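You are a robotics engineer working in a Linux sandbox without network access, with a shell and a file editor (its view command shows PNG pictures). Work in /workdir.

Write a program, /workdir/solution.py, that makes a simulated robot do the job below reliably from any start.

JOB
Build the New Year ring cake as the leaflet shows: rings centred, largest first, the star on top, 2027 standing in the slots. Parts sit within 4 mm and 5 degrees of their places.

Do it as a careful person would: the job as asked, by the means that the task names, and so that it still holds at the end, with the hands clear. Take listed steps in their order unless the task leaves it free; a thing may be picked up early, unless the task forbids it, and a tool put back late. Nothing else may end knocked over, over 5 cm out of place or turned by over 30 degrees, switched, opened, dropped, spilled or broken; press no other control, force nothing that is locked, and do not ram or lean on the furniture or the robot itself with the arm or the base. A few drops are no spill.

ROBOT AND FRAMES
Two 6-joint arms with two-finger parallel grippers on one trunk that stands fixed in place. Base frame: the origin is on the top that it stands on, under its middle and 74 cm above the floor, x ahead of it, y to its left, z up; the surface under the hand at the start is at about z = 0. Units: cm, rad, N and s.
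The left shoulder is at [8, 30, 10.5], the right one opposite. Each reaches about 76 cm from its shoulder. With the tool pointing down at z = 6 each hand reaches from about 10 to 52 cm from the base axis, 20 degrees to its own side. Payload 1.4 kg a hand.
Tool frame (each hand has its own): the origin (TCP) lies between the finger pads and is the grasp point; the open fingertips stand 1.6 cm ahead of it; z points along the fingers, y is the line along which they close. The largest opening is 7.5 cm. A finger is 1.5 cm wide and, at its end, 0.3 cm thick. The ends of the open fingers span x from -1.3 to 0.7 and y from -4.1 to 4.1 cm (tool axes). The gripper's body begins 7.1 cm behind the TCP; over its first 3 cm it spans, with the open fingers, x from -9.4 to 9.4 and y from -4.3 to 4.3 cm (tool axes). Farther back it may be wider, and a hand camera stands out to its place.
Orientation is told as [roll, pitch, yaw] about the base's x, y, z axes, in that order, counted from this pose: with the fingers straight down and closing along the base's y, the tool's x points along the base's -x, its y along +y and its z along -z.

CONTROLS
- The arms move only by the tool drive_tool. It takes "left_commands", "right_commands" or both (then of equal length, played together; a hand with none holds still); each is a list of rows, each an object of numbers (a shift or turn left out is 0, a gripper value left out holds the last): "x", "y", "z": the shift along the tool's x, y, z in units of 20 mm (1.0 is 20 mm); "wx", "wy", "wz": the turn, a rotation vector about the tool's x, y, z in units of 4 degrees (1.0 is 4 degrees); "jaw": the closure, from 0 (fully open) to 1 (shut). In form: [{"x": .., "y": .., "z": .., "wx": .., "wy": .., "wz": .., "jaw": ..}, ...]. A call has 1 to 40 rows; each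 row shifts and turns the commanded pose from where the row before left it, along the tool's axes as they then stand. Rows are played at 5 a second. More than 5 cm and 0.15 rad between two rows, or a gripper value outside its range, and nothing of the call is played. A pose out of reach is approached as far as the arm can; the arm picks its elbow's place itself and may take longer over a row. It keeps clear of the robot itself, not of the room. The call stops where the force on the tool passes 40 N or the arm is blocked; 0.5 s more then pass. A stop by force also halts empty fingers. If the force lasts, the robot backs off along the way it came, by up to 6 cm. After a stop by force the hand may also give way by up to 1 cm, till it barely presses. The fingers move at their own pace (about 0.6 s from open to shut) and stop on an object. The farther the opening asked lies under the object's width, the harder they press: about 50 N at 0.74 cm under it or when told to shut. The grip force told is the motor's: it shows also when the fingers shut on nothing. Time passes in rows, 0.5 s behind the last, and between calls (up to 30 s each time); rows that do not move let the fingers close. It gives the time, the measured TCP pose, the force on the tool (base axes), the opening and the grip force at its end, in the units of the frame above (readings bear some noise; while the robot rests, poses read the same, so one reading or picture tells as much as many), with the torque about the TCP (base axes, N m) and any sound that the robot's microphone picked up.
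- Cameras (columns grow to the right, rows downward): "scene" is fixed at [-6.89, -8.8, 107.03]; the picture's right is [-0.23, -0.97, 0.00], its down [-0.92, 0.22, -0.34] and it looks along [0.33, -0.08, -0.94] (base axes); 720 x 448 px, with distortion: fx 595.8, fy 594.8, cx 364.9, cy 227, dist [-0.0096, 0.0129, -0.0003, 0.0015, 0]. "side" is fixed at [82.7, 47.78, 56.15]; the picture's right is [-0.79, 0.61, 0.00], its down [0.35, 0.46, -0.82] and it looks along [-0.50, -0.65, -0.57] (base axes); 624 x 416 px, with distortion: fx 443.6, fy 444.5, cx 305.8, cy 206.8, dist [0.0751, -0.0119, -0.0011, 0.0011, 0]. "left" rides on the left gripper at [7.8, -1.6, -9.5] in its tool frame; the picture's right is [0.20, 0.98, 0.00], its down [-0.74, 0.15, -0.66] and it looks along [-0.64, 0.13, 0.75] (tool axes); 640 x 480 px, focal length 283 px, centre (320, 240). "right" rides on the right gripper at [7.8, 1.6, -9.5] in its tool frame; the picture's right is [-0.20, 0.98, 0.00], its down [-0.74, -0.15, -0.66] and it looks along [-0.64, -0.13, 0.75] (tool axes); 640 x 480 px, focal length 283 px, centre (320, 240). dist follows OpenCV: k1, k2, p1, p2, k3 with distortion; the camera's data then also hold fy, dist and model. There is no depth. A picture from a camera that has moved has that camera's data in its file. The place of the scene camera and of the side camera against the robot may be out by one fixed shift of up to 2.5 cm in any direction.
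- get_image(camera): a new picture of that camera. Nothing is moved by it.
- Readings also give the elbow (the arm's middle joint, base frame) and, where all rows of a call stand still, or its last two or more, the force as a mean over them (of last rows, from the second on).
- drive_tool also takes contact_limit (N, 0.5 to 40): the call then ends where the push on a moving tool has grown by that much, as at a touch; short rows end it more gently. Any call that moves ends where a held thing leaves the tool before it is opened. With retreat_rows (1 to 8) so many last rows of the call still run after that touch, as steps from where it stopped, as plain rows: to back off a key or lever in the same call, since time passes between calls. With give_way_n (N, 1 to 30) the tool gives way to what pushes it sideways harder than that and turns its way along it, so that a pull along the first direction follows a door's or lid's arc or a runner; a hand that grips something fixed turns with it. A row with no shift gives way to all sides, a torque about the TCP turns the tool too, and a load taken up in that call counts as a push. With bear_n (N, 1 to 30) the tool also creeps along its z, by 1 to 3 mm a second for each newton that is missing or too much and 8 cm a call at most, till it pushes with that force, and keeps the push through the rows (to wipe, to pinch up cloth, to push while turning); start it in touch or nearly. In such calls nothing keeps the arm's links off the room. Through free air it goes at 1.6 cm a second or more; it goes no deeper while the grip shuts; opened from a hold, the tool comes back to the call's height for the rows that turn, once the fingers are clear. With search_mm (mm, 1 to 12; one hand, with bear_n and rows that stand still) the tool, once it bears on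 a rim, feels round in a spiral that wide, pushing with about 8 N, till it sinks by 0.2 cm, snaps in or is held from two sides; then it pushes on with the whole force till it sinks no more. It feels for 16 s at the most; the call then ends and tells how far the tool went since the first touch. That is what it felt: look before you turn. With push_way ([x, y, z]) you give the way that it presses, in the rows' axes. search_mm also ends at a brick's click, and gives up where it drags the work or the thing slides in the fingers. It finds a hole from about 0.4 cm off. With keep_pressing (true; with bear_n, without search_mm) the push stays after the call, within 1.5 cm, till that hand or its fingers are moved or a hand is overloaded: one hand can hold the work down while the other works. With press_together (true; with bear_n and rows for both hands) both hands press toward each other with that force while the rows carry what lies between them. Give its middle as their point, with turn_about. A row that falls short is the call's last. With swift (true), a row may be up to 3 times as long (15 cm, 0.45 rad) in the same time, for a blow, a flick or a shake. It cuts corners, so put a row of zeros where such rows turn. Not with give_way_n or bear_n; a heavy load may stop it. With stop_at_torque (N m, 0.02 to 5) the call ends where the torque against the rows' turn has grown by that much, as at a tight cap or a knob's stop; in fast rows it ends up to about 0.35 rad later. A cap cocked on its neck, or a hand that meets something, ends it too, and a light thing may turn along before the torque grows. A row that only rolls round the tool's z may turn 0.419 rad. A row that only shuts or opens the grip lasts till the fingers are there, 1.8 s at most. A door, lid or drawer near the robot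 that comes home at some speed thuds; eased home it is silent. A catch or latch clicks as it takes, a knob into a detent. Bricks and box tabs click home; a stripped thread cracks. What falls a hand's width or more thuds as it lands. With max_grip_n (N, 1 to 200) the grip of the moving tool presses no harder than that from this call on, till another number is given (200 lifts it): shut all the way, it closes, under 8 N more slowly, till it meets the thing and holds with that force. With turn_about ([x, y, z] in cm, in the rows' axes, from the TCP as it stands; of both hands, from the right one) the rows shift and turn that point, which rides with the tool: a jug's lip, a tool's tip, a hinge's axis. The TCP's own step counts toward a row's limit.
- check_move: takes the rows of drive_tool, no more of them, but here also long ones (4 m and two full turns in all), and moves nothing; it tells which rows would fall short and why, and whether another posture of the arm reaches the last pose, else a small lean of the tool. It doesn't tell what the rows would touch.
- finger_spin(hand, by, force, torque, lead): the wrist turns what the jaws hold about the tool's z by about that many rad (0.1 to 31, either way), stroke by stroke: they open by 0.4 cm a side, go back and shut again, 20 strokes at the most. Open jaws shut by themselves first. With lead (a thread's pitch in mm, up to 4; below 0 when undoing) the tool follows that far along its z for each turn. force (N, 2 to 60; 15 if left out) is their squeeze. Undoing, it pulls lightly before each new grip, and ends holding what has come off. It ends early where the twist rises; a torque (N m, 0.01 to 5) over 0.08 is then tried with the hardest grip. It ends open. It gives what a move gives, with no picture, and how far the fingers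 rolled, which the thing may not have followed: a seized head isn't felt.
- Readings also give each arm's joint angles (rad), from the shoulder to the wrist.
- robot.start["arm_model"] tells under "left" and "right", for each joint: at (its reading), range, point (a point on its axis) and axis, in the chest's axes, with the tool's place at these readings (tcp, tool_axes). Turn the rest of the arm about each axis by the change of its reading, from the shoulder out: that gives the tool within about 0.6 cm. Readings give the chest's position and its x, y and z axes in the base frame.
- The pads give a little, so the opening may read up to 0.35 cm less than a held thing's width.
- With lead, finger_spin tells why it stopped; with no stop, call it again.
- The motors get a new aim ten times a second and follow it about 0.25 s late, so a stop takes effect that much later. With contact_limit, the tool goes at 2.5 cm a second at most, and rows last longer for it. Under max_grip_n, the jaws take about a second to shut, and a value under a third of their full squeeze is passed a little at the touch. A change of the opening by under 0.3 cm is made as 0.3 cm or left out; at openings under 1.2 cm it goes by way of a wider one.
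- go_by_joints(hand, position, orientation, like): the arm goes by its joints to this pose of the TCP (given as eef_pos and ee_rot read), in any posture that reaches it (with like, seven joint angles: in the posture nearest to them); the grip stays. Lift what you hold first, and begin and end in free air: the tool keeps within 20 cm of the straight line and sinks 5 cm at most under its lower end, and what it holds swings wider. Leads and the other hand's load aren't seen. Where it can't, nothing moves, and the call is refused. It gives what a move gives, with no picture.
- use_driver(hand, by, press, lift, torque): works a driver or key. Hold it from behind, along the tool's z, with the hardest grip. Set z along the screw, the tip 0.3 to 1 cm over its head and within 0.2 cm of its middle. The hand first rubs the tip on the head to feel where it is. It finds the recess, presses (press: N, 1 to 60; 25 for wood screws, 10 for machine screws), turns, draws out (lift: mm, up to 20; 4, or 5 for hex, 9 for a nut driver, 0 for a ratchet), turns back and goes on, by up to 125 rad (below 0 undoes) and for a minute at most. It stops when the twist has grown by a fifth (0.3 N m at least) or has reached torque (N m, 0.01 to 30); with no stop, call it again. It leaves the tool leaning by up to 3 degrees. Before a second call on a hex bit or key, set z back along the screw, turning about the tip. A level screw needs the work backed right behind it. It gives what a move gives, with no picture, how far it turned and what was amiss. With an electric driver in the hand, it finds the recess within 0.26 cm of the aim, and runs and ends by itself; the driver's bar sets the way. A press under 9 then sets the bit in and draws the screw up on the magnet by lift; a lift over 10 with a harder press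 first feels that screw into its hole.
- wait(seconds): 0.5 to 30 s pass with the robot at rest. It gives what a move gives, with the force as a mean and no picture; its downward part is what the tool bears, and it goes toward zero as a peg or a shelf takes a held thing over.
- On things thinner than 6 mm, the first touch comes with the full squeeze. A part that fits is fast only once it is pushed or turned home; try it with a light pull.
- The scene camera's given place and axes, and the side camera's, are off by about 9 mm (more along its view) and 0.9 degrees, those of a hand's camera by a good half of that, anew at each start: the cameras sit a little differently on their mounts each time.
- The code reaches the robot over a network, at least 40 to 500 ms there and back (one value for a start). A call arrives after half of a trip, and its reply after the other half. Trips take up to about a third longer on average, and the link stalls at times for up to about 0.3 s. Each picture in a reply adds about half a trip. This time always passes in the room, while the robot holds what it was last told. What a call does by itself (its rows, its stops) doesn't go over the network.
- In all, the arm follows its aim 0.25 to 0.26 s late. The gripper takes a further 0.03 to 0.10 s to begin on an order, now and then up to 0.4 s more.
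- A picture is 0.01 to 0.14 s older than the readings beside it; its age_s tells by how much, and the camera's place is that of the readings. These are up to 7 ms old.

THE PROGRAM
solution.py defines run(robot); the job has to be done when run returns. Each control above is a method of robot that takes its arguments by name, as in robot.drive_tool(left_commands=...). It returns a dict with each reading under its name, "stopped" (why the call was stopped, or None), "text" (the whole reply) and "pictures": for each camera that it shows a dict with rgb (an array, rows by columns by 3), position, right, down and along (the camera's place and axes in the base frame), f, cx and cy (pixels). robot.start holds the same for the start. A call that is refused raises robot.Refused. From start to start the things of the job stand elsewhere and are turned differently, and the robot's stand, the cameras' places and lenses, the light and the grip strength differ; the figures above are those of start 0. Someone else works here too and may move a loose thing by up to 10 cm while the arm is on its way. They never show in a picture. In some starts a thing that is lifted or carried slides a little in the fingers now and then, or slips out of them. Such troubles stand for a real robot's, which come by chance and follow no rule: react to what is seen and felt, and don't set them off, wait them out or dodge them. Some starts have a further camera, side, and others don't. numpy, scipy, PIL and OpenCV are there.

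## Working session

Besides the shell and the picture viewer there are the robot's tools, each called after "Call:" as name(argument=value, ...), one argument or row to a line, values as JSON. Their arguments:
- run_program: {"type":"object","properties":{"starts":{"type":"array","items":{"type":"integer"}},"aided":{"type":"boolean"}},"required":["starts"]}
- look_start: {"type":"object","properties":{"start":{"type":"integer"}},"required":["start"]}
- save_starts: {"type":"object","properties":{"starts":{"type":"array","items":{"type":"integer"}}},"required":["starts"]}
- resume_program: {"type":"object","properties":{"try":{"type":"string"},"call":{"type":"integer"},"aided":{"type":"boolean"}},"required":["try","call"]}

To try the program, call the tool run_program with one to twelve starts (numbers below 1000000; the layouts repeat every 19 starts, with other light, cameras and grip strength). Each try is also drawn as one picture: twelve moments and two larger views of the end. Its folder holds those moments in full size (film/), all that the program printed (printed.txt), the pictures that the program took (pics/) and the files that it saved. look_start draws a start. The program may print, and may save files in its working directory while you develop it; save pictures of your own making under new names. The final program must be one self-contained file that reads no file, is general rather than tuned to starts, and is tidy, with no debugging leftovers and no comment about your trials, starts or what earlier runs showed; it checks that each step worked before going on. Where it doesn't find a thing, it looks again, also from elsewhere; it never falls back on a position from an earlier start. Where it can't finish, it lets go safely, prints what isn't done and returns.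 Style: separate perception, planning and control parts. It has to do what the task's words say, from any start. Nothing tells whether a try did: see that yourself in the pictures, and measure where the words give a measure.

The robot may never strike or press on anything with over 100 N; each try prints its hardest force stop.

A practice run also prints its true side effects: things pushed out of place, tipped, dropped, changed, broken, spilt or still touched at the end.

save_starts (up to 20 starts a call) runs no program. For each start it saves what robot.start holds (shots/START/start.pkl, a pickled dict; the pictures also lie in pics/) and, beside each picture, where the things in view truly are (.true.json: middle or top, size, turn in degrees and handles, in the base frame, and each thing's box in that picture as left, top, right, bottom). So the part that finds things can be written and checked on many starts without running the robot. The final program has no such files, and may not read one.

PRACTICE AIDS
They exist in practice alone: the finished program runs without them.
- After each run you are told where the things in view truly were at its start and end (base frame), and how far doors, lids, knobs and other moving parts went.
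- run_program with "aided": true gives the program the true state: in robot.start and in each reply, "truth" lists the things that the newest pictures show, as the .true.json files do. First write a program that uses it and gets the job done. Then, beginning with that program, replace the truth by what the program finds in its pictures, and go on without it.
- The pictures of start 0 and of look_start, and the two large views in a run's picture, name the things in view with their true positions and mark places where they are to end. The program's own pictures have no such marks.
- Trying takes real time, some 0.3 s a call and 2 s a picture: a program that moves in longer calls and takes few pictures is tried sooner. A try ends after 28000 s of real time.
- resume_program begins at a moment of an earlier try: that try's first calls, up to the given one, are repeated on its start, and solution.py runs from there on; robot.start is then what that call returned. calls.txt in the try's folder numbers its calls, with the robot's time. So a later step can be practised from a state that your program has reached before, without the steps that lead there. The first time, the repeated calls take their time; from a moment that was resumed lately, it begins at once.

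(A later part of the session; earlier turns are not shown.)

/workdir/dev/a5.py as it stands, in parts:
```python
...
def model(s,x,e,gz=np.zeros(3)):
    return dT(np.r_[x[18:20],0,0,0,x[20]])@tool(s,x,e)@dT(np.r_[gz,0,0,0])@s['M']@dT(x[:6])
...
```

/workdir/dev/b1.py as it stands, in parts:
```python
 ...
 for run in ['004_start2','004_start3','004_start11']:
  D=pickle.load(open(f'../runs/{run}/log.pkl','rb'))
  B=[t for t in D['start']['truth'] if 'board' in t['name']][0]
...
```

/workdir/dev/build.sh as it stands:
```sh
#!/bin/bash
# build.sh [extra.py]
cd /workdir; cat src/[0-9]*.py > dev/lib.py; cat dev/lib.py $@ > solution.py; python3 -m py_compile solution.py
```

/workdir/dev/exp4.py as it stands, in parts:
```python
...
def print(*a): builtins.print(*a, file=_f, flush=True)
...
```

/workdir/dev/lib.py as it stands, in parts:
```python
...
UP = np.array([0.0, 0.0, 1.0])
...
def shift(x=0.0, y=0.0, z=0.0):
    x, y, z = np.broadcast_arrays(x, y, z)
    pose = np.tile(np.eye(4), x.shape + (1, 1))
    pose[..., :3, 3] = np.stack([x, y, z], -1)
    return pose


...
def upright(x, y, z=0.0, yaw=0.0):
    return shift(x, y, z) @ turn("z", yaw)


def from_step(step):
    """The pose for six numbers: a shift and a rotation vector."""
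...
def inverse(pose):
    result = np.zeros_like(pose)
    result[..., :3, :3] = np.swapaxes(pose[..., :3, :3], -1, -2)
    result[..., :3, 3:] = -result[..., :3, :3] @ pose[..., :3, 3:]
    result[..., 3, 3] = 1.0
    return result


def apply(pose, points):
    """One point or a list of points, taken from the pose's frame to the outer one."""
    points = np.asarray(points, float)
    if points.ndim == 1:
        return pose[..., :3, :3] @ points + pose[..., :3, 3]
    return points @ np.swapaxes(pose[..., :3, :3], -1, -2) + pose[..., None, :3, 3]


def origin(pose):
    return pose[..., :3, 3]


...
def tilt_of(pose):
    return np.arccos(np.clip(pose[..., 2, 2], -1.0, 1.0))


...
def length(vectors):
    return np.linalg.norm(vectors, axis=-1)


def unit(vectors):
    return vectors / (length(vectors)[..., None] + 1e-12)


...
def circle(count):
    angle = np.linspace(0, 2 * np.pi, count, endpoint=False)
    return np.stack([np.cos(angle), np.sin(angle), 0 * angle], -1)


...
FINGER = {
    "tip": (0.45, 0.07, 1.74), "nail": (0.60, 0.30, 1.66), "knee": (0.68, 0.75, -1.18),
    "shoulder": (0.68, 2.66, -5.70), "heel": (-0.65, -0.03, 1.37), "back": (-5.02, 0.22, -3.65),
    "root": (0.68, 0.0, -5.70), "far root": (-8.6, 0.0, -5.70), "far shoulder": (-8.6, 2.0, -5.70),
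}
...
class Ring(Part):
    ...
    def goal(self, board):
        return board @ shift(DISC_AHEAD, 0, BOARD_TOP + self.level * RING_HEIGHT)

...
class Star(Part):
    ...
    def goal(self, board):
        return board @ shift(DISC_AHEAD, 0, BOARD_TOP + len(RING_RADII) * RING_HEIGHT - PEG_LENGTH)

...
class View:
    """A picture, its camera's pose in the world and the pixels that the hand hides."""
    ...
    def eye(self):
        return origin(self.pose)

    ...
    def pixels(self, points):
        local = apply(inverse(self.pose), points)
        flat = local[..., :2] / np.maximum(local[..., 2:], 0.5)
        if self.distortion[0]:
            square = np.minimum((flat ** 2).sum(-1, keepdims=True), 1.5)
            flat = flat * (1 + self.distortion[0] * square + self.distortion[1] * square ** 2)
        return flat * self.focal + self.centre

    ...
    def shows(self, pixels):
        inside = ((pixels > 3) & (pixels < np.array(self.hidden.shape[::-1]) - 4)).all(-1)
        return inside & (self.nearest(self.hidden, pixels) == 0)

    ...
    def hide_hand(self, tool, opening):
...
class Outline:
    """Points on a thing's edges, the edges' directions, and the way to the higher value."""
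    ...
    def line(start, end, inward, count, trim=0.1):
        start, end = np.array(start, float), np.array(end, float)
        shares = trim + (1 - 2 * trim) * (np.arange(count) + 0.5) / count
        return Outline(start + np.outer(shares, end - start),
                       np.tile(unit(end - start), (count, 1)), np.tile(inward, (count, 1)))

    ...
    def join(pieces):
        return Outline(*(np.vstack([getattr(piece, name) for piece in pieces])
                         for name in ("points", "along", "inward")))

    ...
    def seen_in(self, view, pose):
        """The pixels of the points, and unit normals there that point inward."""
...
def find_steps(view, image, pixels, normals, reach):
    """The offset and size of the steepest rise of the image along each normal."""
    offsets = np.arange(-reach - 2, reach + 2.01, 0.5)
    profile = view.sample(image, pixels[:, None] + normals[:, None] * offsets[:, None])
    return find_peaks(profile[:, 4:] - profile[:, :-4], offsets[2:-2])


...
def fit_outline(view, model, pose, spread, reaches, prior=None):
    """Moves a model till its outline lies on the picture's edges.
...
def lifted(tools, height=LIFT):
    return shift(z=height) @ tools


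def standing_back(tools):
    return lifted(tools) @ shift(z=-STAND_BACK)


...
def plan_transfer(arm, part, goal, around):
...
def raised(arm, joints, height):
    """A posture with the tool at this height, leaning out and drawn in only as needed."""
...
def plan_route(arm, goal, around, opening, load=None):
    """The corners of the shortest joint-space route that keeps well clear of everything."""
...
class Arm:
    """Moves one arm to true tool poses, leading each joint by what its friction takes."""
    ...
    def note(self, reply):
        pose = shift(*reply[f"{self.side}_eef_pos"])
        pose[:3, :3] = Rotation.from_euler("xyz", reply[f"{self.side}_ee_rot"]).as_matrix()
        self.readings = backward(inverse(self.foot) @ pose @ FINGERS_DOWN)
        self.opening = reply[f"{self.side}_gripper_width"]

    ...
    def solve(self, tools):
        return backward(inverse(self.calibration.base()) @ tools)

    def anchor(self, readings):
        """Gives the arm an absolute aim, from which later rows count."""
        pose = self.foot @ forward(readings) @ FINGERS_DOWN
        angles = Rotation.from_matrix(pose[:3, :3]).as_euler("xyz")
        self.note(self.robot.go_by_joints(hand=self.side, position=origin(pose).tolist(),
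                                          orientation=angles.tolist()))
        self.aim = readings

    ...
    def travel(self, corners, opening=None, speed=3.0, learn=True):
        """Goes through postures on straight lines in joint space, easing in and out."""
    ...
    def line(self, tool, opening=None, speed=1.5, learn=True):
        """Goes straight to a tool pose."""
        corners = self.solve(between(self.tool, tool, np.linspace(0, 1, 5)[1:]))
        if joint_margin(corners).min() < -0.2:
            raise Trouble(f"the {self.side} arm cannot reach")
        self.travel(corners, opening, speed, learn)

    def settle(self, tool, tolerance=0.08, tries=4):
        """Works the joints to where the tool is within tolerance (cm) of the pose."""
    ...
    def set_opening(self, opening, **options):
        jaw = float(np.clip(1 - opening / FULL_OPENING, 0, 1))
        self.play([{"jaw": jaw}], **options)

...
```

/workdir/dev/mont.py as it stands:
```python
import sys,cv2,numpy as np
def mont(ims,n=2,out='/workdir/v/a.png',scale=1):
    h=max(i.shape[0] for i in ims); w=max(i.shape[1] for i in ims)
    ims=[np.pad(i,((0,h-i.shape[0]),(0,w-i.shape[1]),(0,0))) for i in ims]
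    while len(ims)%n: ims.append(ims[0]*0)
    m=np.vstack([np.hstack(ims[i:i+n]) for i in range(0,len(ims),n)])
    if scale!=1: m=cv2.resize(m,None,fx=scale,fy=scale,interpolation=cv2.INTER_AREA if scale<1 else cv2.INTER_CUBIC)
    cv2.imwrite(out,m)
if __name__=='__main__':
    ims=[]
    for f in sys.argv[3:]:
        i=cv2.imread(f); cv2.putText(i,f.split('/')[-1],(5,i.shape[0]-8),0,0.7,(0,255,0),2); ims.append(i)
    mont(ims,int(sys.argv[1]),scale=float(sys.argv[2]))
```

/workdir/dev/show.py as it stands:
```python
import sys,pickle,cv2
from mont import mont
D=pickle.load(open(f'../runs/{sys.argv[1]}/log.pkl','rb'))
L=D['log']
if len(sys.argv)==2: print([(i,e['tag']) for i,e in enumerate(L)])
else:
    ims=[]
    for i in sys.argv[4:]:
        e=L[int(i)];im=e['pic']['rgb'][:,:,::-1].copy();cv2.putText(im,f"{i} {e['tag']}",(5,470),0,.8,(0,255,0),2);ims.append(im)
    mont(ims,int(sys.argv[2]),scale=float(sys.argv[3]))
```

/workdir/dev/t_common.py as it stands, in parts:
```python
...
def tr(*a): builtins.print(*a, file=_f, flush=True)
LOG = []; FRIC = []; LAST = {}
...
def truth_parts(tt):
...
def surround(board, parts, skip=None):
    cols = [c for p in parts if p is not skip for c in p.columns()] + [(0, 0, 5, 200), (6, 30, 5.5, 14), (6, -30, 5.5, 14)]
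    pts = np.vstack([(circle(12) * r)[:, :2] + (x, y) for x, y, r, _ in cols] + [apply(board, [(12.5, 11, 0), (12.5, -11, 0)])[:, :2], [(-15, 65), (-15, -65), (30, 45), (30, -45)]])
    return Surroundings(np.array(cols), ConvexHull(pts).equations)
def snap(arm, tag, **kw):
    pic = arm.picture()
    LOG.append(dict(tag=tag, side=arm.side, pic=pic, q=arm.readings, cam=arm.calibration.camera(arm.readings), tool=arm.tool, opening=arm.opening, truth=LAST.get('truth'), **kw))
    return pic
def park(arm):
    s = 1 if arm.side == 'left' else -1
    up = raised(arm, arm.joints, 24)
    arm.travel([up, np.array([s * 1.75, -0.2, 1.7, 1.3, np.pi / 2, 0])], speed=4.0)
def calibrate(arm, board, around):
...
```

View /workdir/v/a.png

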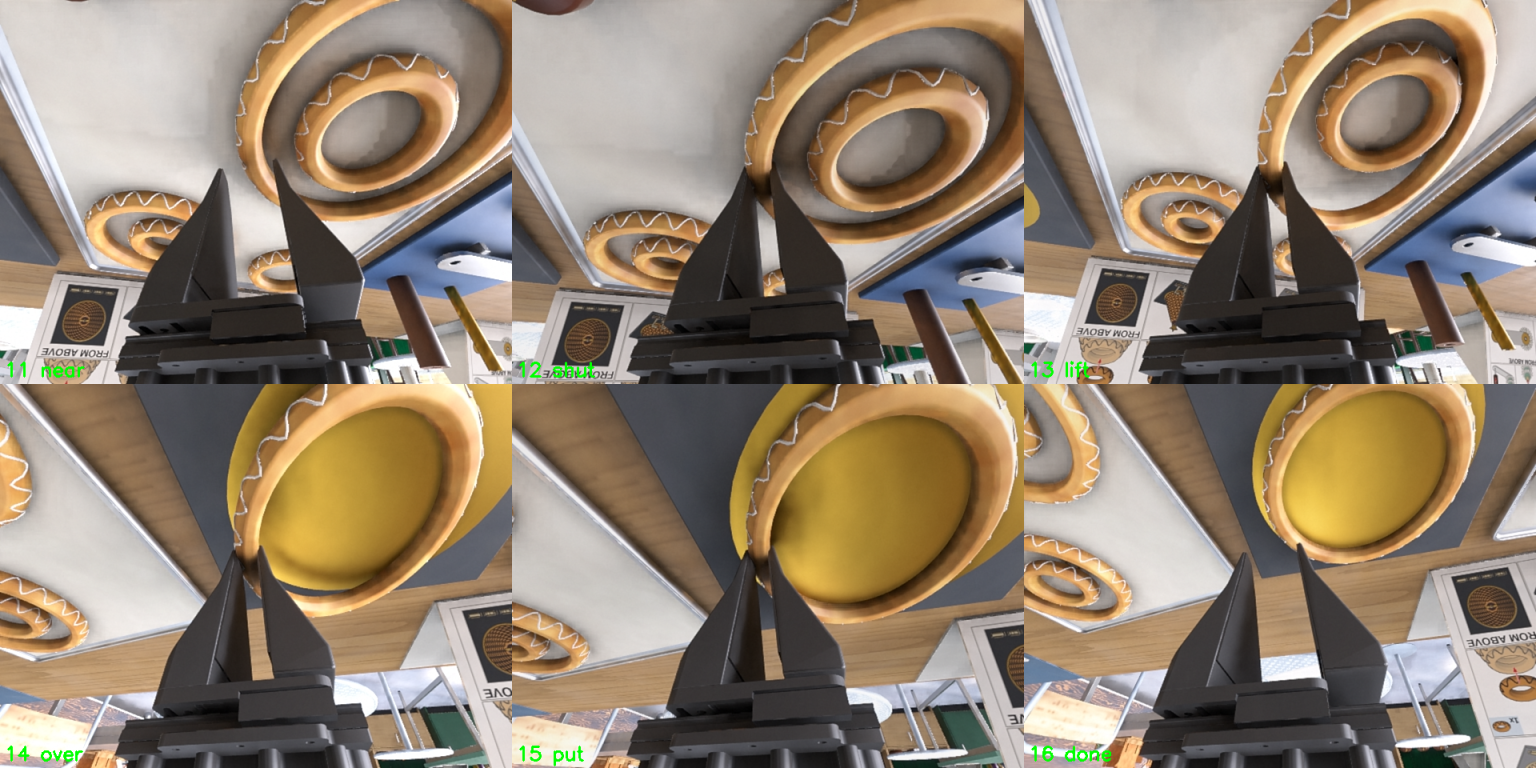

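```bash
cd /workdir; cat > dev/t2.py <<'EOF'
def run(robot):
    try: main(robot)
    finally: pickle.dump(dict(log=LOG, fric=FRIC, start=robot.start, cal={a.side: (a.calibration.seen_mount, a.calibration.values) for a in ARMS}), open('log.pkl', 'wb'))
ARMS = []
def main(robot):
    L, R = Arm(robot, 'left'), Arm(robot, 'right'); ARMS.extend([L, R])
    board, parts = truth_parts(robot.wait(seconds=0.5)['truth'])
    for a in (L, R):
        a.anchor(raised(a, a.joints, 16)); park(a)
    a = R
    calibrate(a, board, surround(board, parts))
    p = parts[0]
    def st(tag):
        tt = LAST['truth'][p.i]
        tr('  ', tag, LAST['time'], tt['centre'], tt['size'], 'tilt', tt['tilt'], tt['foot_top_z'], 'w', a.opening, LAST['right_grip_force'], LAST.get('right_mean force'))
    first = True
    for force in (5, 6.5, 8, 12, 20, 40, 5):
        tt = LAST['truth'][p.i]; p.pose = upright(*tt['centre'][:2], .4, 0)
        t = plan_transfer(a, p, p.goal(board), surround(board, parts, p)); T = lifted(t.take, -.15)
        if first: a.travel(plan_route(a, a.solve(standing_back(T)), surround(board, parts), p.opening), opening=p.opening); first = False
        a.line(lifted(T, 1.8)); a.settle(lifted(T, 1.8)); snap(a, 'before%g' % force); a.line(T); a.settle(T)
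        tr('force', force, 'tip', apply(a.tool, FINGER['tip'])[2])
        a.set_opening(0, max_grip_n=force); st('shut')
        for i in range(3): a.note(robot.wait(seconds=0.5)); st('wait')
        try:
            a.line(lifted(T, 2.2)); st('lift')
            a.note(robot.wait(seconds=4)); st('wait'); snap(a, 'lift%g' % force)
            a.line(T, learn=False)
        except Trouble as e: tr(e)
        a.set_opening(3.0); st('open')
    a.line(lifted(T, 1.8)); snap(a, 'after')
EOF
dev/build.sh dev/t_common.py dev/t2.py; cd dev; cat > b3.py <<'EOF'
from lib import *
import pickle,sys
np.set_printoptions(precision=1,suppress=True,linewidth=170)
D=pickle.load(open('../runs/007_start16/log.pkl','rb'))
for e in D['fric'][18:]:
    print(e['t'],len(e['want']),'dq',1000*(e['want'][-1]-e['q0']),'lead',1000*(e['aim']-e['want'][-1]),'lag',1000*(e['aim']-e['q']))
EOF
python3 b3.py
```

```text
62.2 5 dq [   1.8   -0.2   89.7 -105.8    3.     5. ] lead [  3.6  -0.5  10.1 -12.3   7.2   8.1] lag [ 2.8  1.1  7.3 -2.9  7.   6.3]
63.1 2 dq [ 0.   1.6 -2.8  9.5  0.  -1.9] lead [  2.8   9.8 -12.4  12.6   7.   -3.5] lag [  3.3   9.9 -10.    6.8   3.6  -5.5]
64.1 2 dq [ 0.  -0.   2.4 -5.8 -3.7 -2. ] lead [ 3.3  9.8  8.2 -6.4 -4.6 -6.9] lag [ 2.4  8.1 11.6 -9.8 -2.3 -1.7]
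72.1 6 dq [ -2.3 -33.1 -83.5 115.2   0.9   4.1] lead [ -2.  -13.8 -12.5  12.7   1.1   7.8] lag [ -1.6 -21.6  -8.2   7.9   0.5   8.8]
76.4 18 dq [ 952.9  394.1 -816.9  710.5  154.9  706.1] lead [ 12.2  12.  -12.5  12.7  15.6   8.5] lag [ 8.6 12.3 -8.1 10.6 12.2 13.7]
78.7 8 dq [  -8.1   -9.   255.5 -244.1   -3.8    0.7] lead [-3.9 12.1  8.4 -6.6 -2.3 12.9] lag [-3.  15.5  7.3 -8.9 -4.   5.5]
79.6 2 dq [ 0.9  3.4 -1.1 -2.3 -1.7 -7.4] lead [ 0.2 14.2 -7.7 -8.2 -5.8 -7.3] lag [ -1.2  14.   -7.2 -11.4  -8.9  -5.3]
81.3 5 dq [ -1.4   3.8  57.  -63.7  -3.2   2.1] lead [-2.5 14.2  7.8 -8.  -8.3  7.4] lag [ -3.3  14.2   1.7  -7.8 -10.5   6.8]
85.0 6 dq [   0.3    0.7 -167.1  163.6    8.2   -3.3] lead [-1.1 13.9 -9.8 11.4 12.7 -6.1] lag [  1.2   9.3 -11.9   8.9   8.6  -0.8]
89.7 20 dq [-904.7 -325.6  555.5 -248.3  -41.7 -376.5] lead [-5.  14.2  4.1 -7.9 -8.  -7.4] lag [  3.5  -1.5  19.3 -14.6 -13.6   4.3]
91.4 5 dq [  8.5  -3.   64.9 -69.   -5.6  11.7] lead [  9.6 -13.2  13.2 -11.9  -8.9  11.6] lag [  8.7 -17.1  14.8 -11.6 -11.8  16. ]
92.4 2 dq [-0.9 -3.9  1.6  0.  -2.9  4.4] lead [  5.4 -13.9  14.2 -11.1  -9.5  11.9] lag [  7.3 -17.4  11.9  -7.5 -10.7  14.1]
93.4 2 dq [ 1.9 -3.5 -2.2  3.9 -1.2  2.2] lead [  8.5 -13.9 -10.8   8.6  -9.8  12.2] lag [  7.6 -17.7  -5.4   3.  -11.5   9.6]
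94.8 4 dq [ -0.9   4.5  29.6 -38.   -1.7  -2.6] lead [  4.5  13.8  14.1 -11.7 -10.   -4.4] lag [  3.8  13.3  17.2 -16.1 -10.6  -4.7]
97.8 5 dq [ -0.1 -19.3 -71.5  90.8  -1.9  -1.7] lead [  4.3 -13.8 -11.1   9.9 -10.1  -7. ] lag [  5.2 -18.4 -12.6  12.5  -7.6  -0.8]
99.8 7 dq [   1.5  -38.6 -149.7  184.5    2.5    6.8] lead [  7.  -16.6 -12.   11.5   4.4  11.5] lag [  7.9 -17.1 -10.9  10.    6.2  14.7]
104.8 21 dq [-692.9  301.8 -456.5  202.7   84.   983.2] lead [ -5.   14.2 -11.3  10.6  13.6  11.6] lag [-4.  -2.6 20.  -7.1 10.9 10.1]
106.8 7 dq [  -8.4  -22.8  275.6 -256.8   -3.2  -10.9] lead [ -4.4   1.3  14.1 -11.7  -1.6  -7.4] lag [ -6.3 -18.   14.3  -9.4  -3.7  -8.3]
107.8 2 dq [ -2.  -19.3  -0.    2.3  -2.1  -0.9] lead [ -5.5 -16.9  14.1  -2.1  -5.9  -7.9] lag [ -5.4 -31.9  15.   -5.1  -8.   -8.8]
108.8 2 dq [  0.  -15.    1.1  -3.   -2.1  -0.9] lead [ -5.4 -16.9  14.3  -9.6  -8.   -8.2] lag [ -4.1 -30.2  14.9  -9.9  -5.5  -3.5]
109.9 2 dq [  1.3 -13.3  -0.   -0.4   2.5   4.7] lead [  0.7 -16.9  14.7 -10.    5.3  10.1] lag [ -3.3 -26.5  14.8  -7.9   3.1   8.2]
110.9 2 dq [-4.1 -9.6 -0.   2.2 -2.2 -1.9] lead [ -4.1 -16.9  14.7  -1.8  -2.6  -3.1] lag [ -4.2 -24.2  14.   -0.5  -4.4  -6.9]
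112.3 4 dq [ -0.1  -0.7  52.3 -57.6  -1.8  -3.9] lead [ -4.2 -17.6  14.2 -10.3  -6.1  -7.4] lag [ -3.  -19.7  18.3 -12.4  -6.6  -4.4]
116.7 6 dq [   1.9   -8.3 -147.4  157.5    0.5    3.8] lead [ 3.1 -8.7  7.5 -0.  -2.3  9.6] lag [ -1.2 -11.    1.5   2.   -3.1   8.5]
```

Call:
run_program(
  starts=[16],
  aided=true,
)

```text
start 16: the program ran to its end; ended at 230 s after 163 calls; force stops 0; side effects: rc ring0 broken; picture: runs/008_start16/film.png
truly, at the start (base frame, cm): slate cake board middle [41.5, -21.0, 1.0], turned -90.0 degrees; almond ring middle [28.0, 13.0, 1.1], turned -90.0 degrees; almond ring middle [49.7, -55.8, 1.1], turned -81.0 degrees; almond ring middle [44.4, 1.6, 1.1], turned -90.0 degrees; almond ring middle [34.4, -45.5, 1.1], turned -81.0 degrees; almond ring middle [31.3, -60.9, 1.1], turned -81.0 degrees; almond ring middle [47.3, 16.4, 1.1], turned -90.0 degrees; almond ring middle [28.0, 13.0, 1.1], turned -90.0 degrees; almond ring middle [49.7, -55.8, 1.1], turned -81.0 degrees; almond ring middle [44.4, 1.6, 1.1], turned -90.0 degrees; almond ring middle [34.4, -45.5, 1.1], turned -81.0 degrees; chocolate star topper middle [24.4, -2.0, 3.9], turned -90.0 degrees; chocolate figure two middle [25.0, -17.4, 3.7], turned -89.0 degrees; chocolate figure zero middle [25.3, -29.4, 3.7], turned -89.0 degrees; chocolate figure two middle [25.1, -23.4, 3.7], turned -89.0 degrees; chocolate figure seven middle [24.9, -11.4, 3.7], turned -89.0 degrees
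truly, at the end (base frame, cm): slate cake board middle [41.5, -21.0, 1.0], turned -90.0 degrees; almond ring middle [15.4, 10.9, 2.3], turned -22.0 degrees; almond ring middle [49.7, -55.8, 1.1], turned -81.0 degrees; almond ring middle [38.0, 3.3, 1.1], turned -83.0 degrees; almond ring middle [34.4, -45.5, 1.1], turned -81.0 degrees; almond ring middle [31.3, -60.9, 1.1], turned -81.0 degrees; almond ring middle [39.4, 18.3, 1.1], turned -84.0 degrees; almond ring middle [15.4, 10.8, 1.1], turned -93.0 degrees; almond ring middle [49.7, -55.8, 1.1], turned -81.0 degrees; almond ring middle [38.0, 3.3, 1.1], turned -83.0 degrees; almond ring middle [34.4, -45.5, 1.1], turned -81.0 degrees; chocolate star topper middle [18.5, -2.6, 3.9], turned -83.0 degrees; chocolate figure two middle [25.0, -17.4, 3.7], turned -89.0 degrees; chocolate figure zero middle [25.3, -29.4, 3.7], turned -89.0 degrees; chocolate figure two middle [25.1, -23.4, 3.7], turned -89.0 degrees; chocolate figure seven middle [24.9, -11.4, 3.7], turned -89.0 degrees
```

```bash
cd /workdir; cat runs/008_start16/trace.txt | cut -c1-150; cd dev; python3 show.py 008_start16; python3 show.py 008_start16 4 0.6 10 12 14 16 18 20 22 23
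```

```text
cal 0.9574468085106383 [ 8.06  2.12 -9.68] [0.8, 0.72, 0.84, 0.91, 0.88, 0.85, 1.0, 0.82, 0.96] [ 0.8  -0.04] [-0.25  0.23  0.67  1.41 -0.54 -1.81]
force 5 tip 0.5938119498712615
   shut 59.5 [28.5, 13.1, 1.1] [16.0, 16.0, 1.4] tilt 0 [0.4, 1.8] w 1.26 7.5 [0.69, 0.89, 0.26]
   wait 60.6 [28.5, 13.0, 1.1] [16.0, 16.0, 1.4] tilt 0 [0.4, 1.8] w 1.22 4.1 [0.32, 1.22, 0.18]
   wait 61.7 [28.5, 13.0, 1.1] [16.0, 16.0, 1.4] tilt 0 [0.4, 1.8] w 1.2 3.4 [0.78, 1.23, 0.31]
   wait 62.7 [28.5, 13.0, 1.1] [16.0, 16.0, 1.4] tilt 0 [0.4, 1.8] w 1.1 17.4 [-0.84, -0.21, 0.02]
   lift 64.3 [28.5, 13.0, 2.5] [16.0, 16.0, 1.4] tilt 4 [1.0, 3.9] w 1.09 4.8 [-0.84, -0.21, 0.02]
   wait 68.9 [28.5, 13.0, 2.5] [16.0, 16.0, 1.4] tilt 4 [1.0, 4.0] w 1.09 5.9 [-2.98, -4.21, -2.99]
   open 71.5 [28.5, 13.0, 1.1] [16.0, 16.0, 1.4] tilt 0 [0.4, 1.8] w 2.98 0.0 [0.89, 0.45, 1.62]
force 6.5 tip 0.9865273841612976
   shut 90.7 [14.6, 10.2, 1.4] [16.0, 16.0, 1.4] tilt 2 [0.3, 2.5] w 1.36 3.6 [1.09, 3.87, 3.94]
   wait 91.8 [14.6, 10.2, 1.4] [16.0, 16.0, 1.4] tilt 2 [0.3, 2.5] w 1.34 2.2 [0.94, 3.27, 3.49]
   wait 92.8 [14.6, 10.2, 1.4] [16.0, 16.0, 1.4] tilt 2 [0.3, 2.5] w 1.34 2.8 [1.08, 3.46, 3.4]
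   wait 93.9 [14.6, 10.2, 1.4] [16.0, 16.0, 1.4] tilt 2 [0.3, 2.5] w 1.34 2.4 [0.74, 3.05, 3.46]
   lift 95.5 [14.3, 9.9, 2.0] [16.0, 16.0, 1.4] tilt 5 [0.4, 3.7] w 1.34 2.7 [0.74, 3.05, 3.46]
   wait 100.1 [14.3, 9.9, 2.1] [16.0, 16.0, 1.4] tilt 5 [0.4, 3.7] w 1.31 4.2 [-2.28, -5.72, -2.3]
   open 103.1 [14.5, 9.9, 1.5] [16.0, 16.0, 1.4] tilt 3 [0.3, 2.6] w 2.99 0.0 [0.79, 1.63, 0.64]
force 8 tip 0.6811283800261383
   shut 118.1 [14.4, 9.9, 1.4] [16.0, 16.0, 1.4] tilt 3 [0.3, 2.6] w 1.41 8.7 [-0.02, -0.29, 1.41]
   wait 119.2 [14.4, 9.9, 1.4] [16.0, 16.0, 1.4] tilt 2 [0.3, 2.6] w 1.33 5.0 [-0.82, -1.87, 1.22]
   wait 120.3 [14.5, 9.8, 1.4] [16.0, 16.0, 1.4] tilt 2 [0.3, 2.6] w 1.25 4.7 [0.12, 0.15, 1.89]
   wait 121.3 [14.5, 9.8, 1.4] [16.0, 16.0, 1.4] tilt 2 [0.3, 2.6] w 1.25 4.7 [-0.09, -0.19, 1.96]
   lift 122.9 [14.8, 9.8, 2.3] [16.0, 16.0, 1.4] tilt 4 [1.0, 3.7] w 1.26 4.9 [-0.09, -0.19, 1.96]
   wait 127.5 [14.9, 9.8, 2.3] [16.0, 16.0, 1.4] tilt 4 [0.9, 3.7] w 1.25 4.5 [-0.01, 0.54, -3.06]
   open 130.1 [14.7, 9.9, 1.4] [16.0, 16.0, 1.4] tilt 2 [0.3, 2.6] w 2.94 0.0 [1.98, 4.14, 3.2]
force 12 tip 0.7038355077794298
   shut 143.1 [14.7, 10.1, 1.4] [16.0, 16.0, 1.4] tilt 2 [0.3, 2.6] w 1.38 7.4 [-1.16, -2.02, 0.01]
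   wait 144.2 [14.8, 10.0, 1.4] [16.0, 16.0, 1.4] tilt 2 [0.3, 2.6] w 1.22 9.1 [-1.47, -2.66, 0.1]
   wait 145.2 [14.8, 10.0, 1.4] [16.0, 16.0, 1.4] tilt 2 [0.3, 2.5] w 1.18 7.2 [-1.52, -1.79, 0.1]
   wait 146.3 [14.8, 10.0, 1.4] [16.0, 16.0, 1.4] tilt 2 [0.3, 2.5] w 1.18 7.1 [-1.08, -2.05, 0.13]
   lift 148.0 [15.3, 10.0, 2.9] [16.0, 16.0, 1.4] tilt 1 [2.0, 3.8] w 1.06 36.5 [-1.08, -2.05, 0.13]
   wait 152.5 [15.3, 10.0, 2.9] [16.0, 16.0, 1.4] tilt 2 [1.9, 3.9] w 1.04 9.1 [1.11, 1.6, -2.73]
   open 155.6 [14.6, 10.3, 1.4] [16.0, 16.0, 1.4] tilt 2 [0.3, 2.6] w 2.94 0.0 [0.58, 0.98, 0.68]
force 20 tip 0.6391530786288904
   shut 165.7 [14.7, 10.5, 1.4] [16.0, 16.0, 1.4] tilt 2 [0.3, 2.6] w 1.15 18.3 [0.01, 1.15, 2.92]
   wait 166.8 [14.8, 10.5, 1.4] [16.0, 16.0, 1.4] tilt 2 [0.3, 2.5] w 0.99 19.8 [-0.09, 1.1, 2.93]
   wait 167.8 [14.8, 10.4, 1.4] [16.0, 16.0, 1.4] tilt 2 [0.3, 2.5] w 0.99 18.9 [-0.22, 0.62, 2.19]
   wait 168.9 [14.8, 10.3, 1.4] [16.0, 16.0, 1.4] tilt 2 [0.3, 2.5] w 0.99 19.8 [-0.3, 0.41, 2.17]
   lift 171.0 [15.3, 10.5, 3.2] [16.0, 16.0, 1.4] tilt 1 [2.3, 4.1] w 0.8 28.8 [-0.3, 0.41, 2.17]
   wait 175.6 [15.4, 10.5, 3.1] [16.0, 16.0, 1.4] tilt 1 [2.3, 4.0] w 0.62 19.3 [0.55, 2.68, -2.28]
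   open 178.3 [14.1, 10.7, 2.3] [16.0, 16.0, 1.4] tilt 10 [0.3, 4.3] w 3.02 0.1 [1.1, 2.46, 3.33]
force 40 tip 0.6544832737385875
   shut 190.8 [14.6, 10.6, 2.2] [16.0, 16.0, 1.4] tilt 8 [0.3, 4.0] w 0.66 39.4 [-1.08, -2.95, 1.95]
   wait 191.8 [14.7, 10.6, 2.1] [16.0, 16.0, 1.4] tilt 8 [0.3, 4.0] w 0.51 32.2 [-0.51, -0.62, 2.97]
   wait 192.9 [14.7, 10.6, 2.1] [16.0, 16.0, 1.4] tilt 8 [0.3, 4.0] w 0.5 31.3 [-0.12, -0.75, 2.84]
   wait 193.9 [14.7, 10.6, 2.1] [16.0, 16.0, 1.4] tilt 8 [0.3, 4.0] w 0.5 31.2 [-0.32, -0.94, 3.19]
   lift 195.5 [14.8, 10.7, 3.4] [16.0, 16.0, 1.4] tilt 2 [2.5, 4.4] w 0.48 29.5 [-0.32, -0.94, 3.19]
   wait 200.1 [14.9, 10.7, 3.4] [16.0, 16.0, 1.4] tilt 1 [2.5, 4.3] w 0.48 30.0 [-0.41, 0.7, -3.23]
   open 202.8 [14.7, 10.8, 2.3] [16.0, 16.0, 1.4] tilt 27 [-2.2, 6.7] w 2.98 0.1 [0.74, -0.12, 3.52]
force 5 tip 0.6510037311541785
   shut 216.6 [15.1, 10.9, 2.3] [16.0, 16.0, 1.4] tilt 3 [1.2, 3.4] w 0.58 5.3 [-0.61, 0.77, 3.32]
   wait 217.7 [15.1, 10.9, 2.3] [16.0, 16.0, 1.4] tilt 3 [1.2, 3.4] w 0.58 5.1 [0.27, 2.31, 4.24]
   wait 218.7 [15.1, 10.9, 2.3] [16.0, 16.0, 1.4] tilt 3 [1.2, 3.4] w 0.58 5.0 [0.2, 2.04, 4.41]
   wait 219.8 [15.1, 10.9, 2.3] [16.0, 16.0, 1.4] tilt 3 [1.2, 3.4] w 0.58 5.7 [0.07, 2.31, 3.99]
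   lift 221.3 [15.4, 10.8, 3.9] [16.0, 16.0, 1.4] tilt 5 [2.4, 5.4] w 0.58 5.9 [0.07, 2.31, 3.99]
   wait 225.9 [15.5, 10.7, 3.9] [16.0, 16.0, 1.4] tilt 6 [2.4, 5.5] w 0.58 6.0 [-0.21, 0.91, -3.56]
   open 228.6 [15.2, 11.0, 2.3] [16.0, 16.0, 1.4] tilt 34 [-3.0, 7.6] w 2.96 0.1 [1.66, 3.25, 4.7]
[(0, 'cal'), (1, 'cal'), (2, 'cal'), (3, 'cal'), (4, 'cal'), (5, 'cal'), (6, 'cal'), (7, 'cal'), (8, 'cal'), (9, 'before5'), (10, 'lift5'), (11, 'before6.5'), (12, 'lift6.5'), (13, 'before8'), (14, 'lift8'), (15, 'before12'), (16, 'lift12'), (17, 'before20'), (18, 'lift20'), (19, 'before40'), (20, 'lift40'), (21, 'before5'), (22, 'lift5'), (23, 'after')]
```

View /workdir/v/a.png

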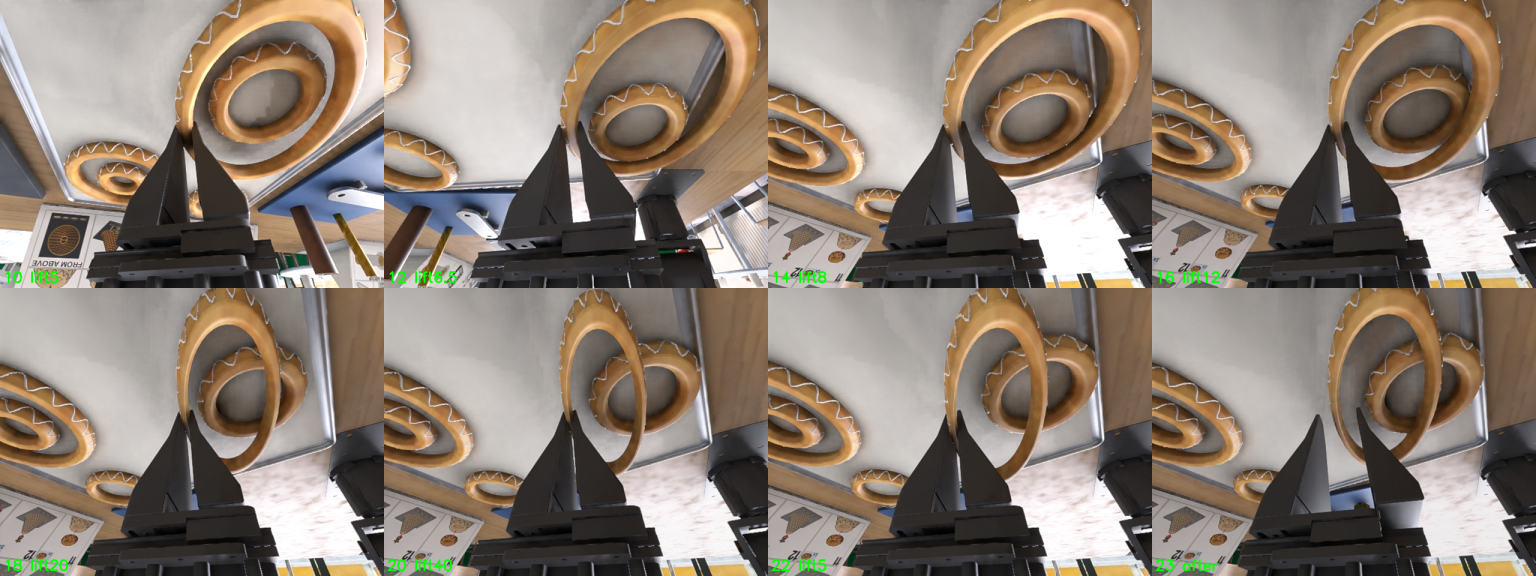

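```bash
cd /workdir/dev; python3 -c "
import pickle,cv2
from mont import mont
D=pickle.load(open('../runs/008_start16/log.pkl','rb'));L=D['log']
D2=pickle.load(open('../runs/007_start16/log.pkl','rb'));L2=D2['log']
c=lambda e:cv2.resize(e['pic']['rgb'][0:300,270:640,::-1],None,fx=2.4,fy=2.4,interpolation=cv2.INTER_CUBIC)
mont([c(L[9]),c(L[10]),c(L2[11]),c(L2[12])],2)
"
```

```text
(no output)
```

View /workdir/v/a.png

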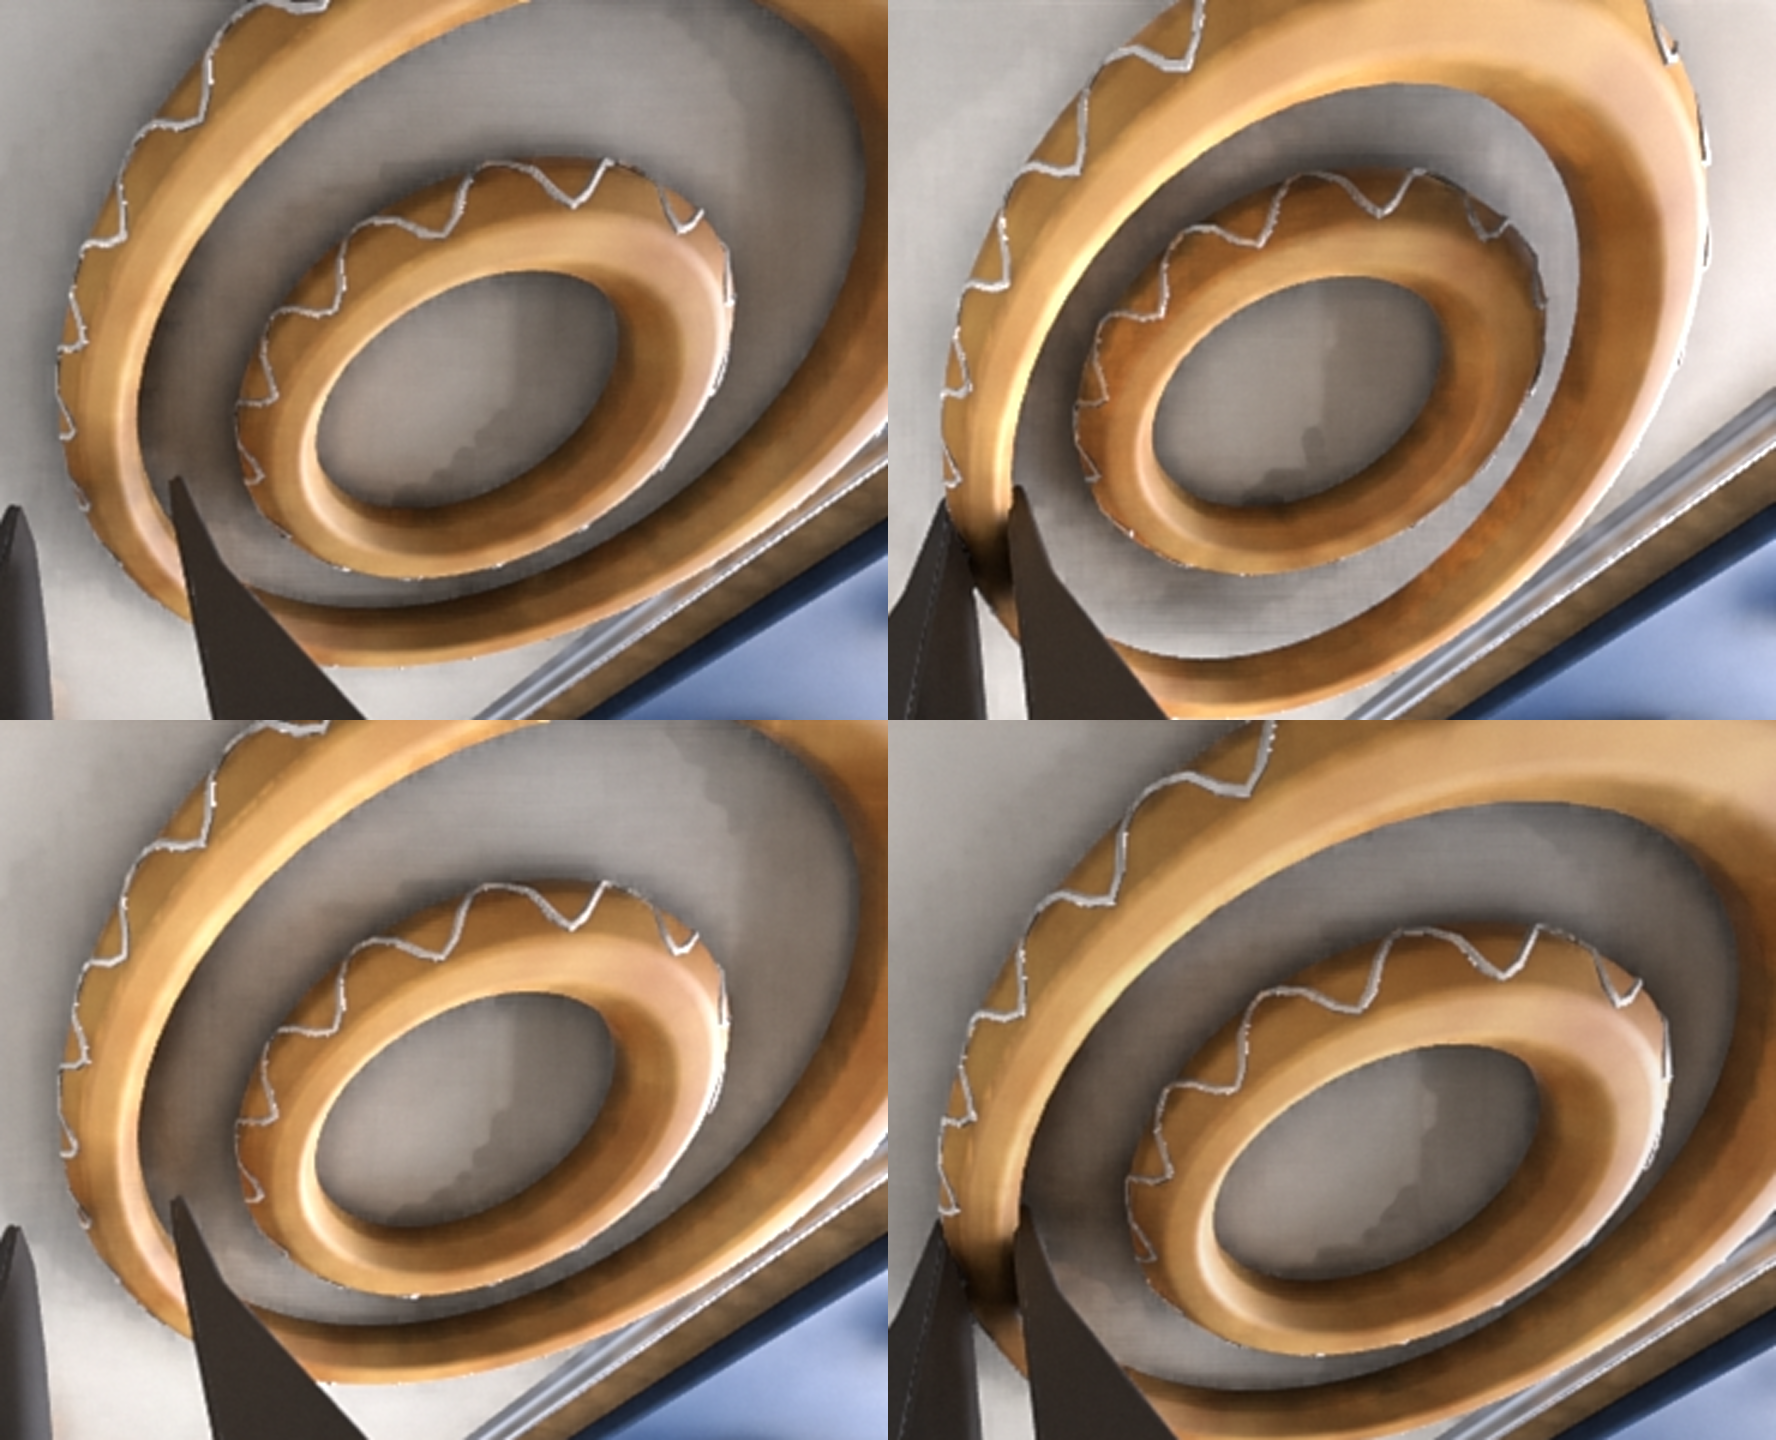

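```bash
cd /workdir/src; cat > 44_ring.py <<'EOF'
# ======================================================================================
# Perception: rings
# ======================================================================================


def ring_profile(a=0.8, n=2.6, off=0.8, h=0.7):
    angle = np.linspace(0, 2 * np.pi, 96, endpoint=False)
    c, s = np.cos(angle), np.sin(angle)
    return np.stack([a * np.sign(c) * np.abs(c) ** (2 / n) - off, 0.7 + h * np.sign(s) * np.abs(s) ** (2 / n)], -1)


class RingModel:
    """The inner and outer silhouette of a ring."""

    roughness = 0.6

    def __init__(self, radius, profile=None):
        self.profile = (ring_profile() if profile is None else profile) + (radius, 0)
        self.radial = circle(int(30 + 9 * radius))

    def outline(self, eye):
        radius, height = self.profile.T
        bearing = np.arctan2(radius - (self.radial @ eye)[:, None], eye[2] - height)
        pieces = []
        for sign in (1, -1):
            touched = self.profile[(sign * bearing).argmax(1)]
            points = self.radial * touched[:, :1] + UP * touched[:, 1:]
            along = unit(np.roll(points, -1, 0) - np.roll(points, 1, 0))
            slope = sign * (sign * bearing).max(1)[:, None]
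            inward = -sign * (self.radial * np.cos(slope) + UP * np.sin(slope))
            pieces.append(Outline(points, along, inward))
        return Outline.join(pieces)

    def edges(self, view, outline, pixels, normals, reach):
        offsets, size = find_steps(view, view.warmth, pixels, normals, reach)
        return offsets, size > 0.04


EOF
cd ..; cat src/[0-9]*.py > dev/lib.py; cd dev; cat > b4.py <<'EOF'
from lib import *
import pickle
from mont import mont
np.set_printoptions(precision=2,suppress=True,linewidth=170)
def view_of(e):
    v=View(e['pic'],e['cam']);v.hide_hand(e['tool'],e['opening']);return v
def draw(v,model,pose,im=None,k=2,col=(0,255,0)):
    if im is None: im=cv2.resize(v.rgb[:,:,::-1].astype('u1'),None,fx=k,fy=k,interpolation=cv2.INTER_CUBIC)
    o=model.outline(apply(inverse(pose),v.eye));px=v.pixels(apply(pose,o.points))
    for p,s in zip(px,v.shows(px)):
        if s: cv2.circle(im,tuple(((p+.5)*k-.5).round().astype(int).tolist()),1,col,-1)
    return im
if __name__=='__main__':
  obs=[]
  for run,idx in (('007_start16',(10,11,17,18)),('007_start5',(10,11)),('008_start16',(9,))):
    L=pickle.load(open(f'../runs/{run}/log.pkl','rb'))['log']
    for i in idx:
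        v=view_of(L[i])
        for t in L[i]['truth']:
            if 'ring' in t['name'] and t['foot_top_z'][0]==.4:
                P=shift(*t['centre'][:2],.4);m=RingModel(t['size'][0]/2)
                if length(origin(P)-v.eye)>27: continue
                f=fit_outline(v,m,P,[1,1,1,.1,.1,.01],(12,8,4,3,2))
                if f.count>50:
                    print(run,i,t['size'][0],f.count,round(f.share,2),origin(f.pose)-origin(P),np.degrees(tilt_of(f.pose)).round(1));obs.append((v,t['size'][0]/2,f.pose))
  def meas(prof):
    out=[]
    for v,r,P in obs:
        m=RingModel(r,prof);o=m.outline(apply(inverse(P),v.eye));ok=v.shows(v.pixels(apply(P,o.points)));px,n=o.seen_in(v,P);d,g=m.edges(v,o,px,n,3);ok&=g
        out.append((ok,(px+n*d[:,None])[ok],n[ok]))
    return out
  x=np.array([.8,2.6,.8,.7])
  for it in range(3):
    M=meas(ring_profile(*x))
    def F(y):
        o=[]
        for i,((v,r,P),(ok,t,n)) in enumerate(zip(obs,M)):
            Pi=P@from_step(np.r_[y[4+5*i:9+5*i],0]);ol=RingModel(r,ring_profile(*y[:4])).outline(apply(inverse(P),v.eye))
            o.append(((v.pixels(apply(Pi,ol.points[ok]))-t)*n).sum(1)); o.append([(Pi[2,3]-.4)/.1,*(Pi[:2,2]/.005)])
        return np.concatenate(o)
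    s=least_squares(F,np.r_[x,np.zeros(5*len(obs))],loss='cauchy',f_scale=.6,max_nfev=10,x_scale='jac');x=s.x[:4]
    obs=[(v,r,P@from_step(np.r_[s.x[4+5*i:9+5*i],0])) for i,(v,r,P) in enumerate(obs)]
    print(x,np.median(np.abs(s.fun)),[round(P[2,3],2) for _,_,P in obs])
  v=obs[0][0];im=None
  for vv,r,P in obs:
    if vv is v: im=draw(v,RingModel(r,ring_profile(*x)),P,im,3)
  mont([im[:900]],1)
EOF
python3 b4.py
```

```text
007_start16 10 16.0 133 0.82 [-0.41  0.23  0.3 ] 0.8
007_start16 10 8.8 106 0.77 [-0.35  0.24  0.25] 1.9
007_start16 11 16.0 124 0.89 [-0.29  0.16  0.26] 1.2
007_start16 11 13.6 81 0.86 [-0.47  0.24  0.27] 2.8
007_start16 11 8.8 88 0.64 [-0.24  0.15  0.25] 1.5
007_start16 17 14.8 131 0.76 [-0.21 -0.37 -0.06] 2.7
007_start16 17 12.4 83 0.93 [-0.31 -0.47 -0.41] 2.3
007_start16 17 7.6 95 0.74 [-0.19 -0.48 -0.19] 4.1
007_start16 17 5.2 74 0.84 [-0.05 -0.35 -0.01] 1.6
007_start16 18 14.8 116 0.74 [-0.15 -0.21 -0.02] 2.4
007_start16 18 12.4 62 0.9 [-0.31 -0.34 -0.33] 2.3
007_start16 18 11.2 80 0.84 [0.34 0.18 0.67] 1.4
007_start16 18 7.6 94 0.73 [-0.17 -0.28 -0.05] 3.3
007_start5 10 16.0 141 0.9 [-0.24  0.17  0.12] 0.9
007_start5 10 8.8 116 0.84 [-0.24  0.14  0.18] 0.9
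007_start5 11 16.0 107 0.94 [-0.18  0.11  0.2 ] 1.5
007_start5 11 13.6 85 0.89 [-0.12  0.2   0.15] 1.1
007_start5 11 8.8 117 0.85 [-0.19  0.06  0.28] 1.4
008_start16 9 16.0 128 0.92 [-0.37  0.26  0.38] 1.6
008_start16 9 13.6 80 0.86 [-0.62  0.45  0.41] 2.8
008_start16 9 8.8 91 0.66 [-0.33  0.23  0.4 ] 1.9
[0.79 2.05 0.78 0.81] 0.29423883400065076 [np.float64(0.59), np.float64(0.55), np.float64(0.59), np.float64(0.63), np.float64(0.59), np.float64(0.38), np.float64(0.38), np.float64(0.35), np.float64(0.19), np.float64(0.4), np.float64(0.42), np.float64(0.78), np.float64(0.4), np.float64(0.44), np.float64(0.49), np.float64(0.58), np.float64(0.48), np.float64(0.63), np.float64(0.71), np.float64(0.87), np.float64(0.74)]
[0.78 2.05 0.77 0.81] 0.3068263032277385 [np.float64(0.58), np.float64(0.53), np.float64(0.59), np.float64(0.61), np.float64(0.59), np.float64(0.37), np.float64(0.38), np.float64(0.33), np.float64(0.15), np.float64(0.4), np.float64(0.42), np.float64(0.72), np.float64(0.39), np.float64(0.43), np.float64(0.45), np.float64(0.57), np.float64(0.48), np.float64(0.6), np.float64(0.71), np.float64(0.8), np.float64(0.73)]
[0.78 2.04 0.77 0.81] 0.3022854050309451 [np.float64(0.57), np.float64(0.53), np.float64(0.58), np.float64(0.51), np.float64(0.59), np.float64(0.37), np.float64(0.38), np.float64(0.34), np.float64(0.13), np.float64(0.4), np.float64(0.42), np.float64(0.71), np.float64(0.39), np.float64(0.43), np.float64(0.45), np.float64(0.57), np.float64(0.48), np.float64(0.6), np.float64(0.7), np.float64(0.79), np.float64(0.72)]
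```

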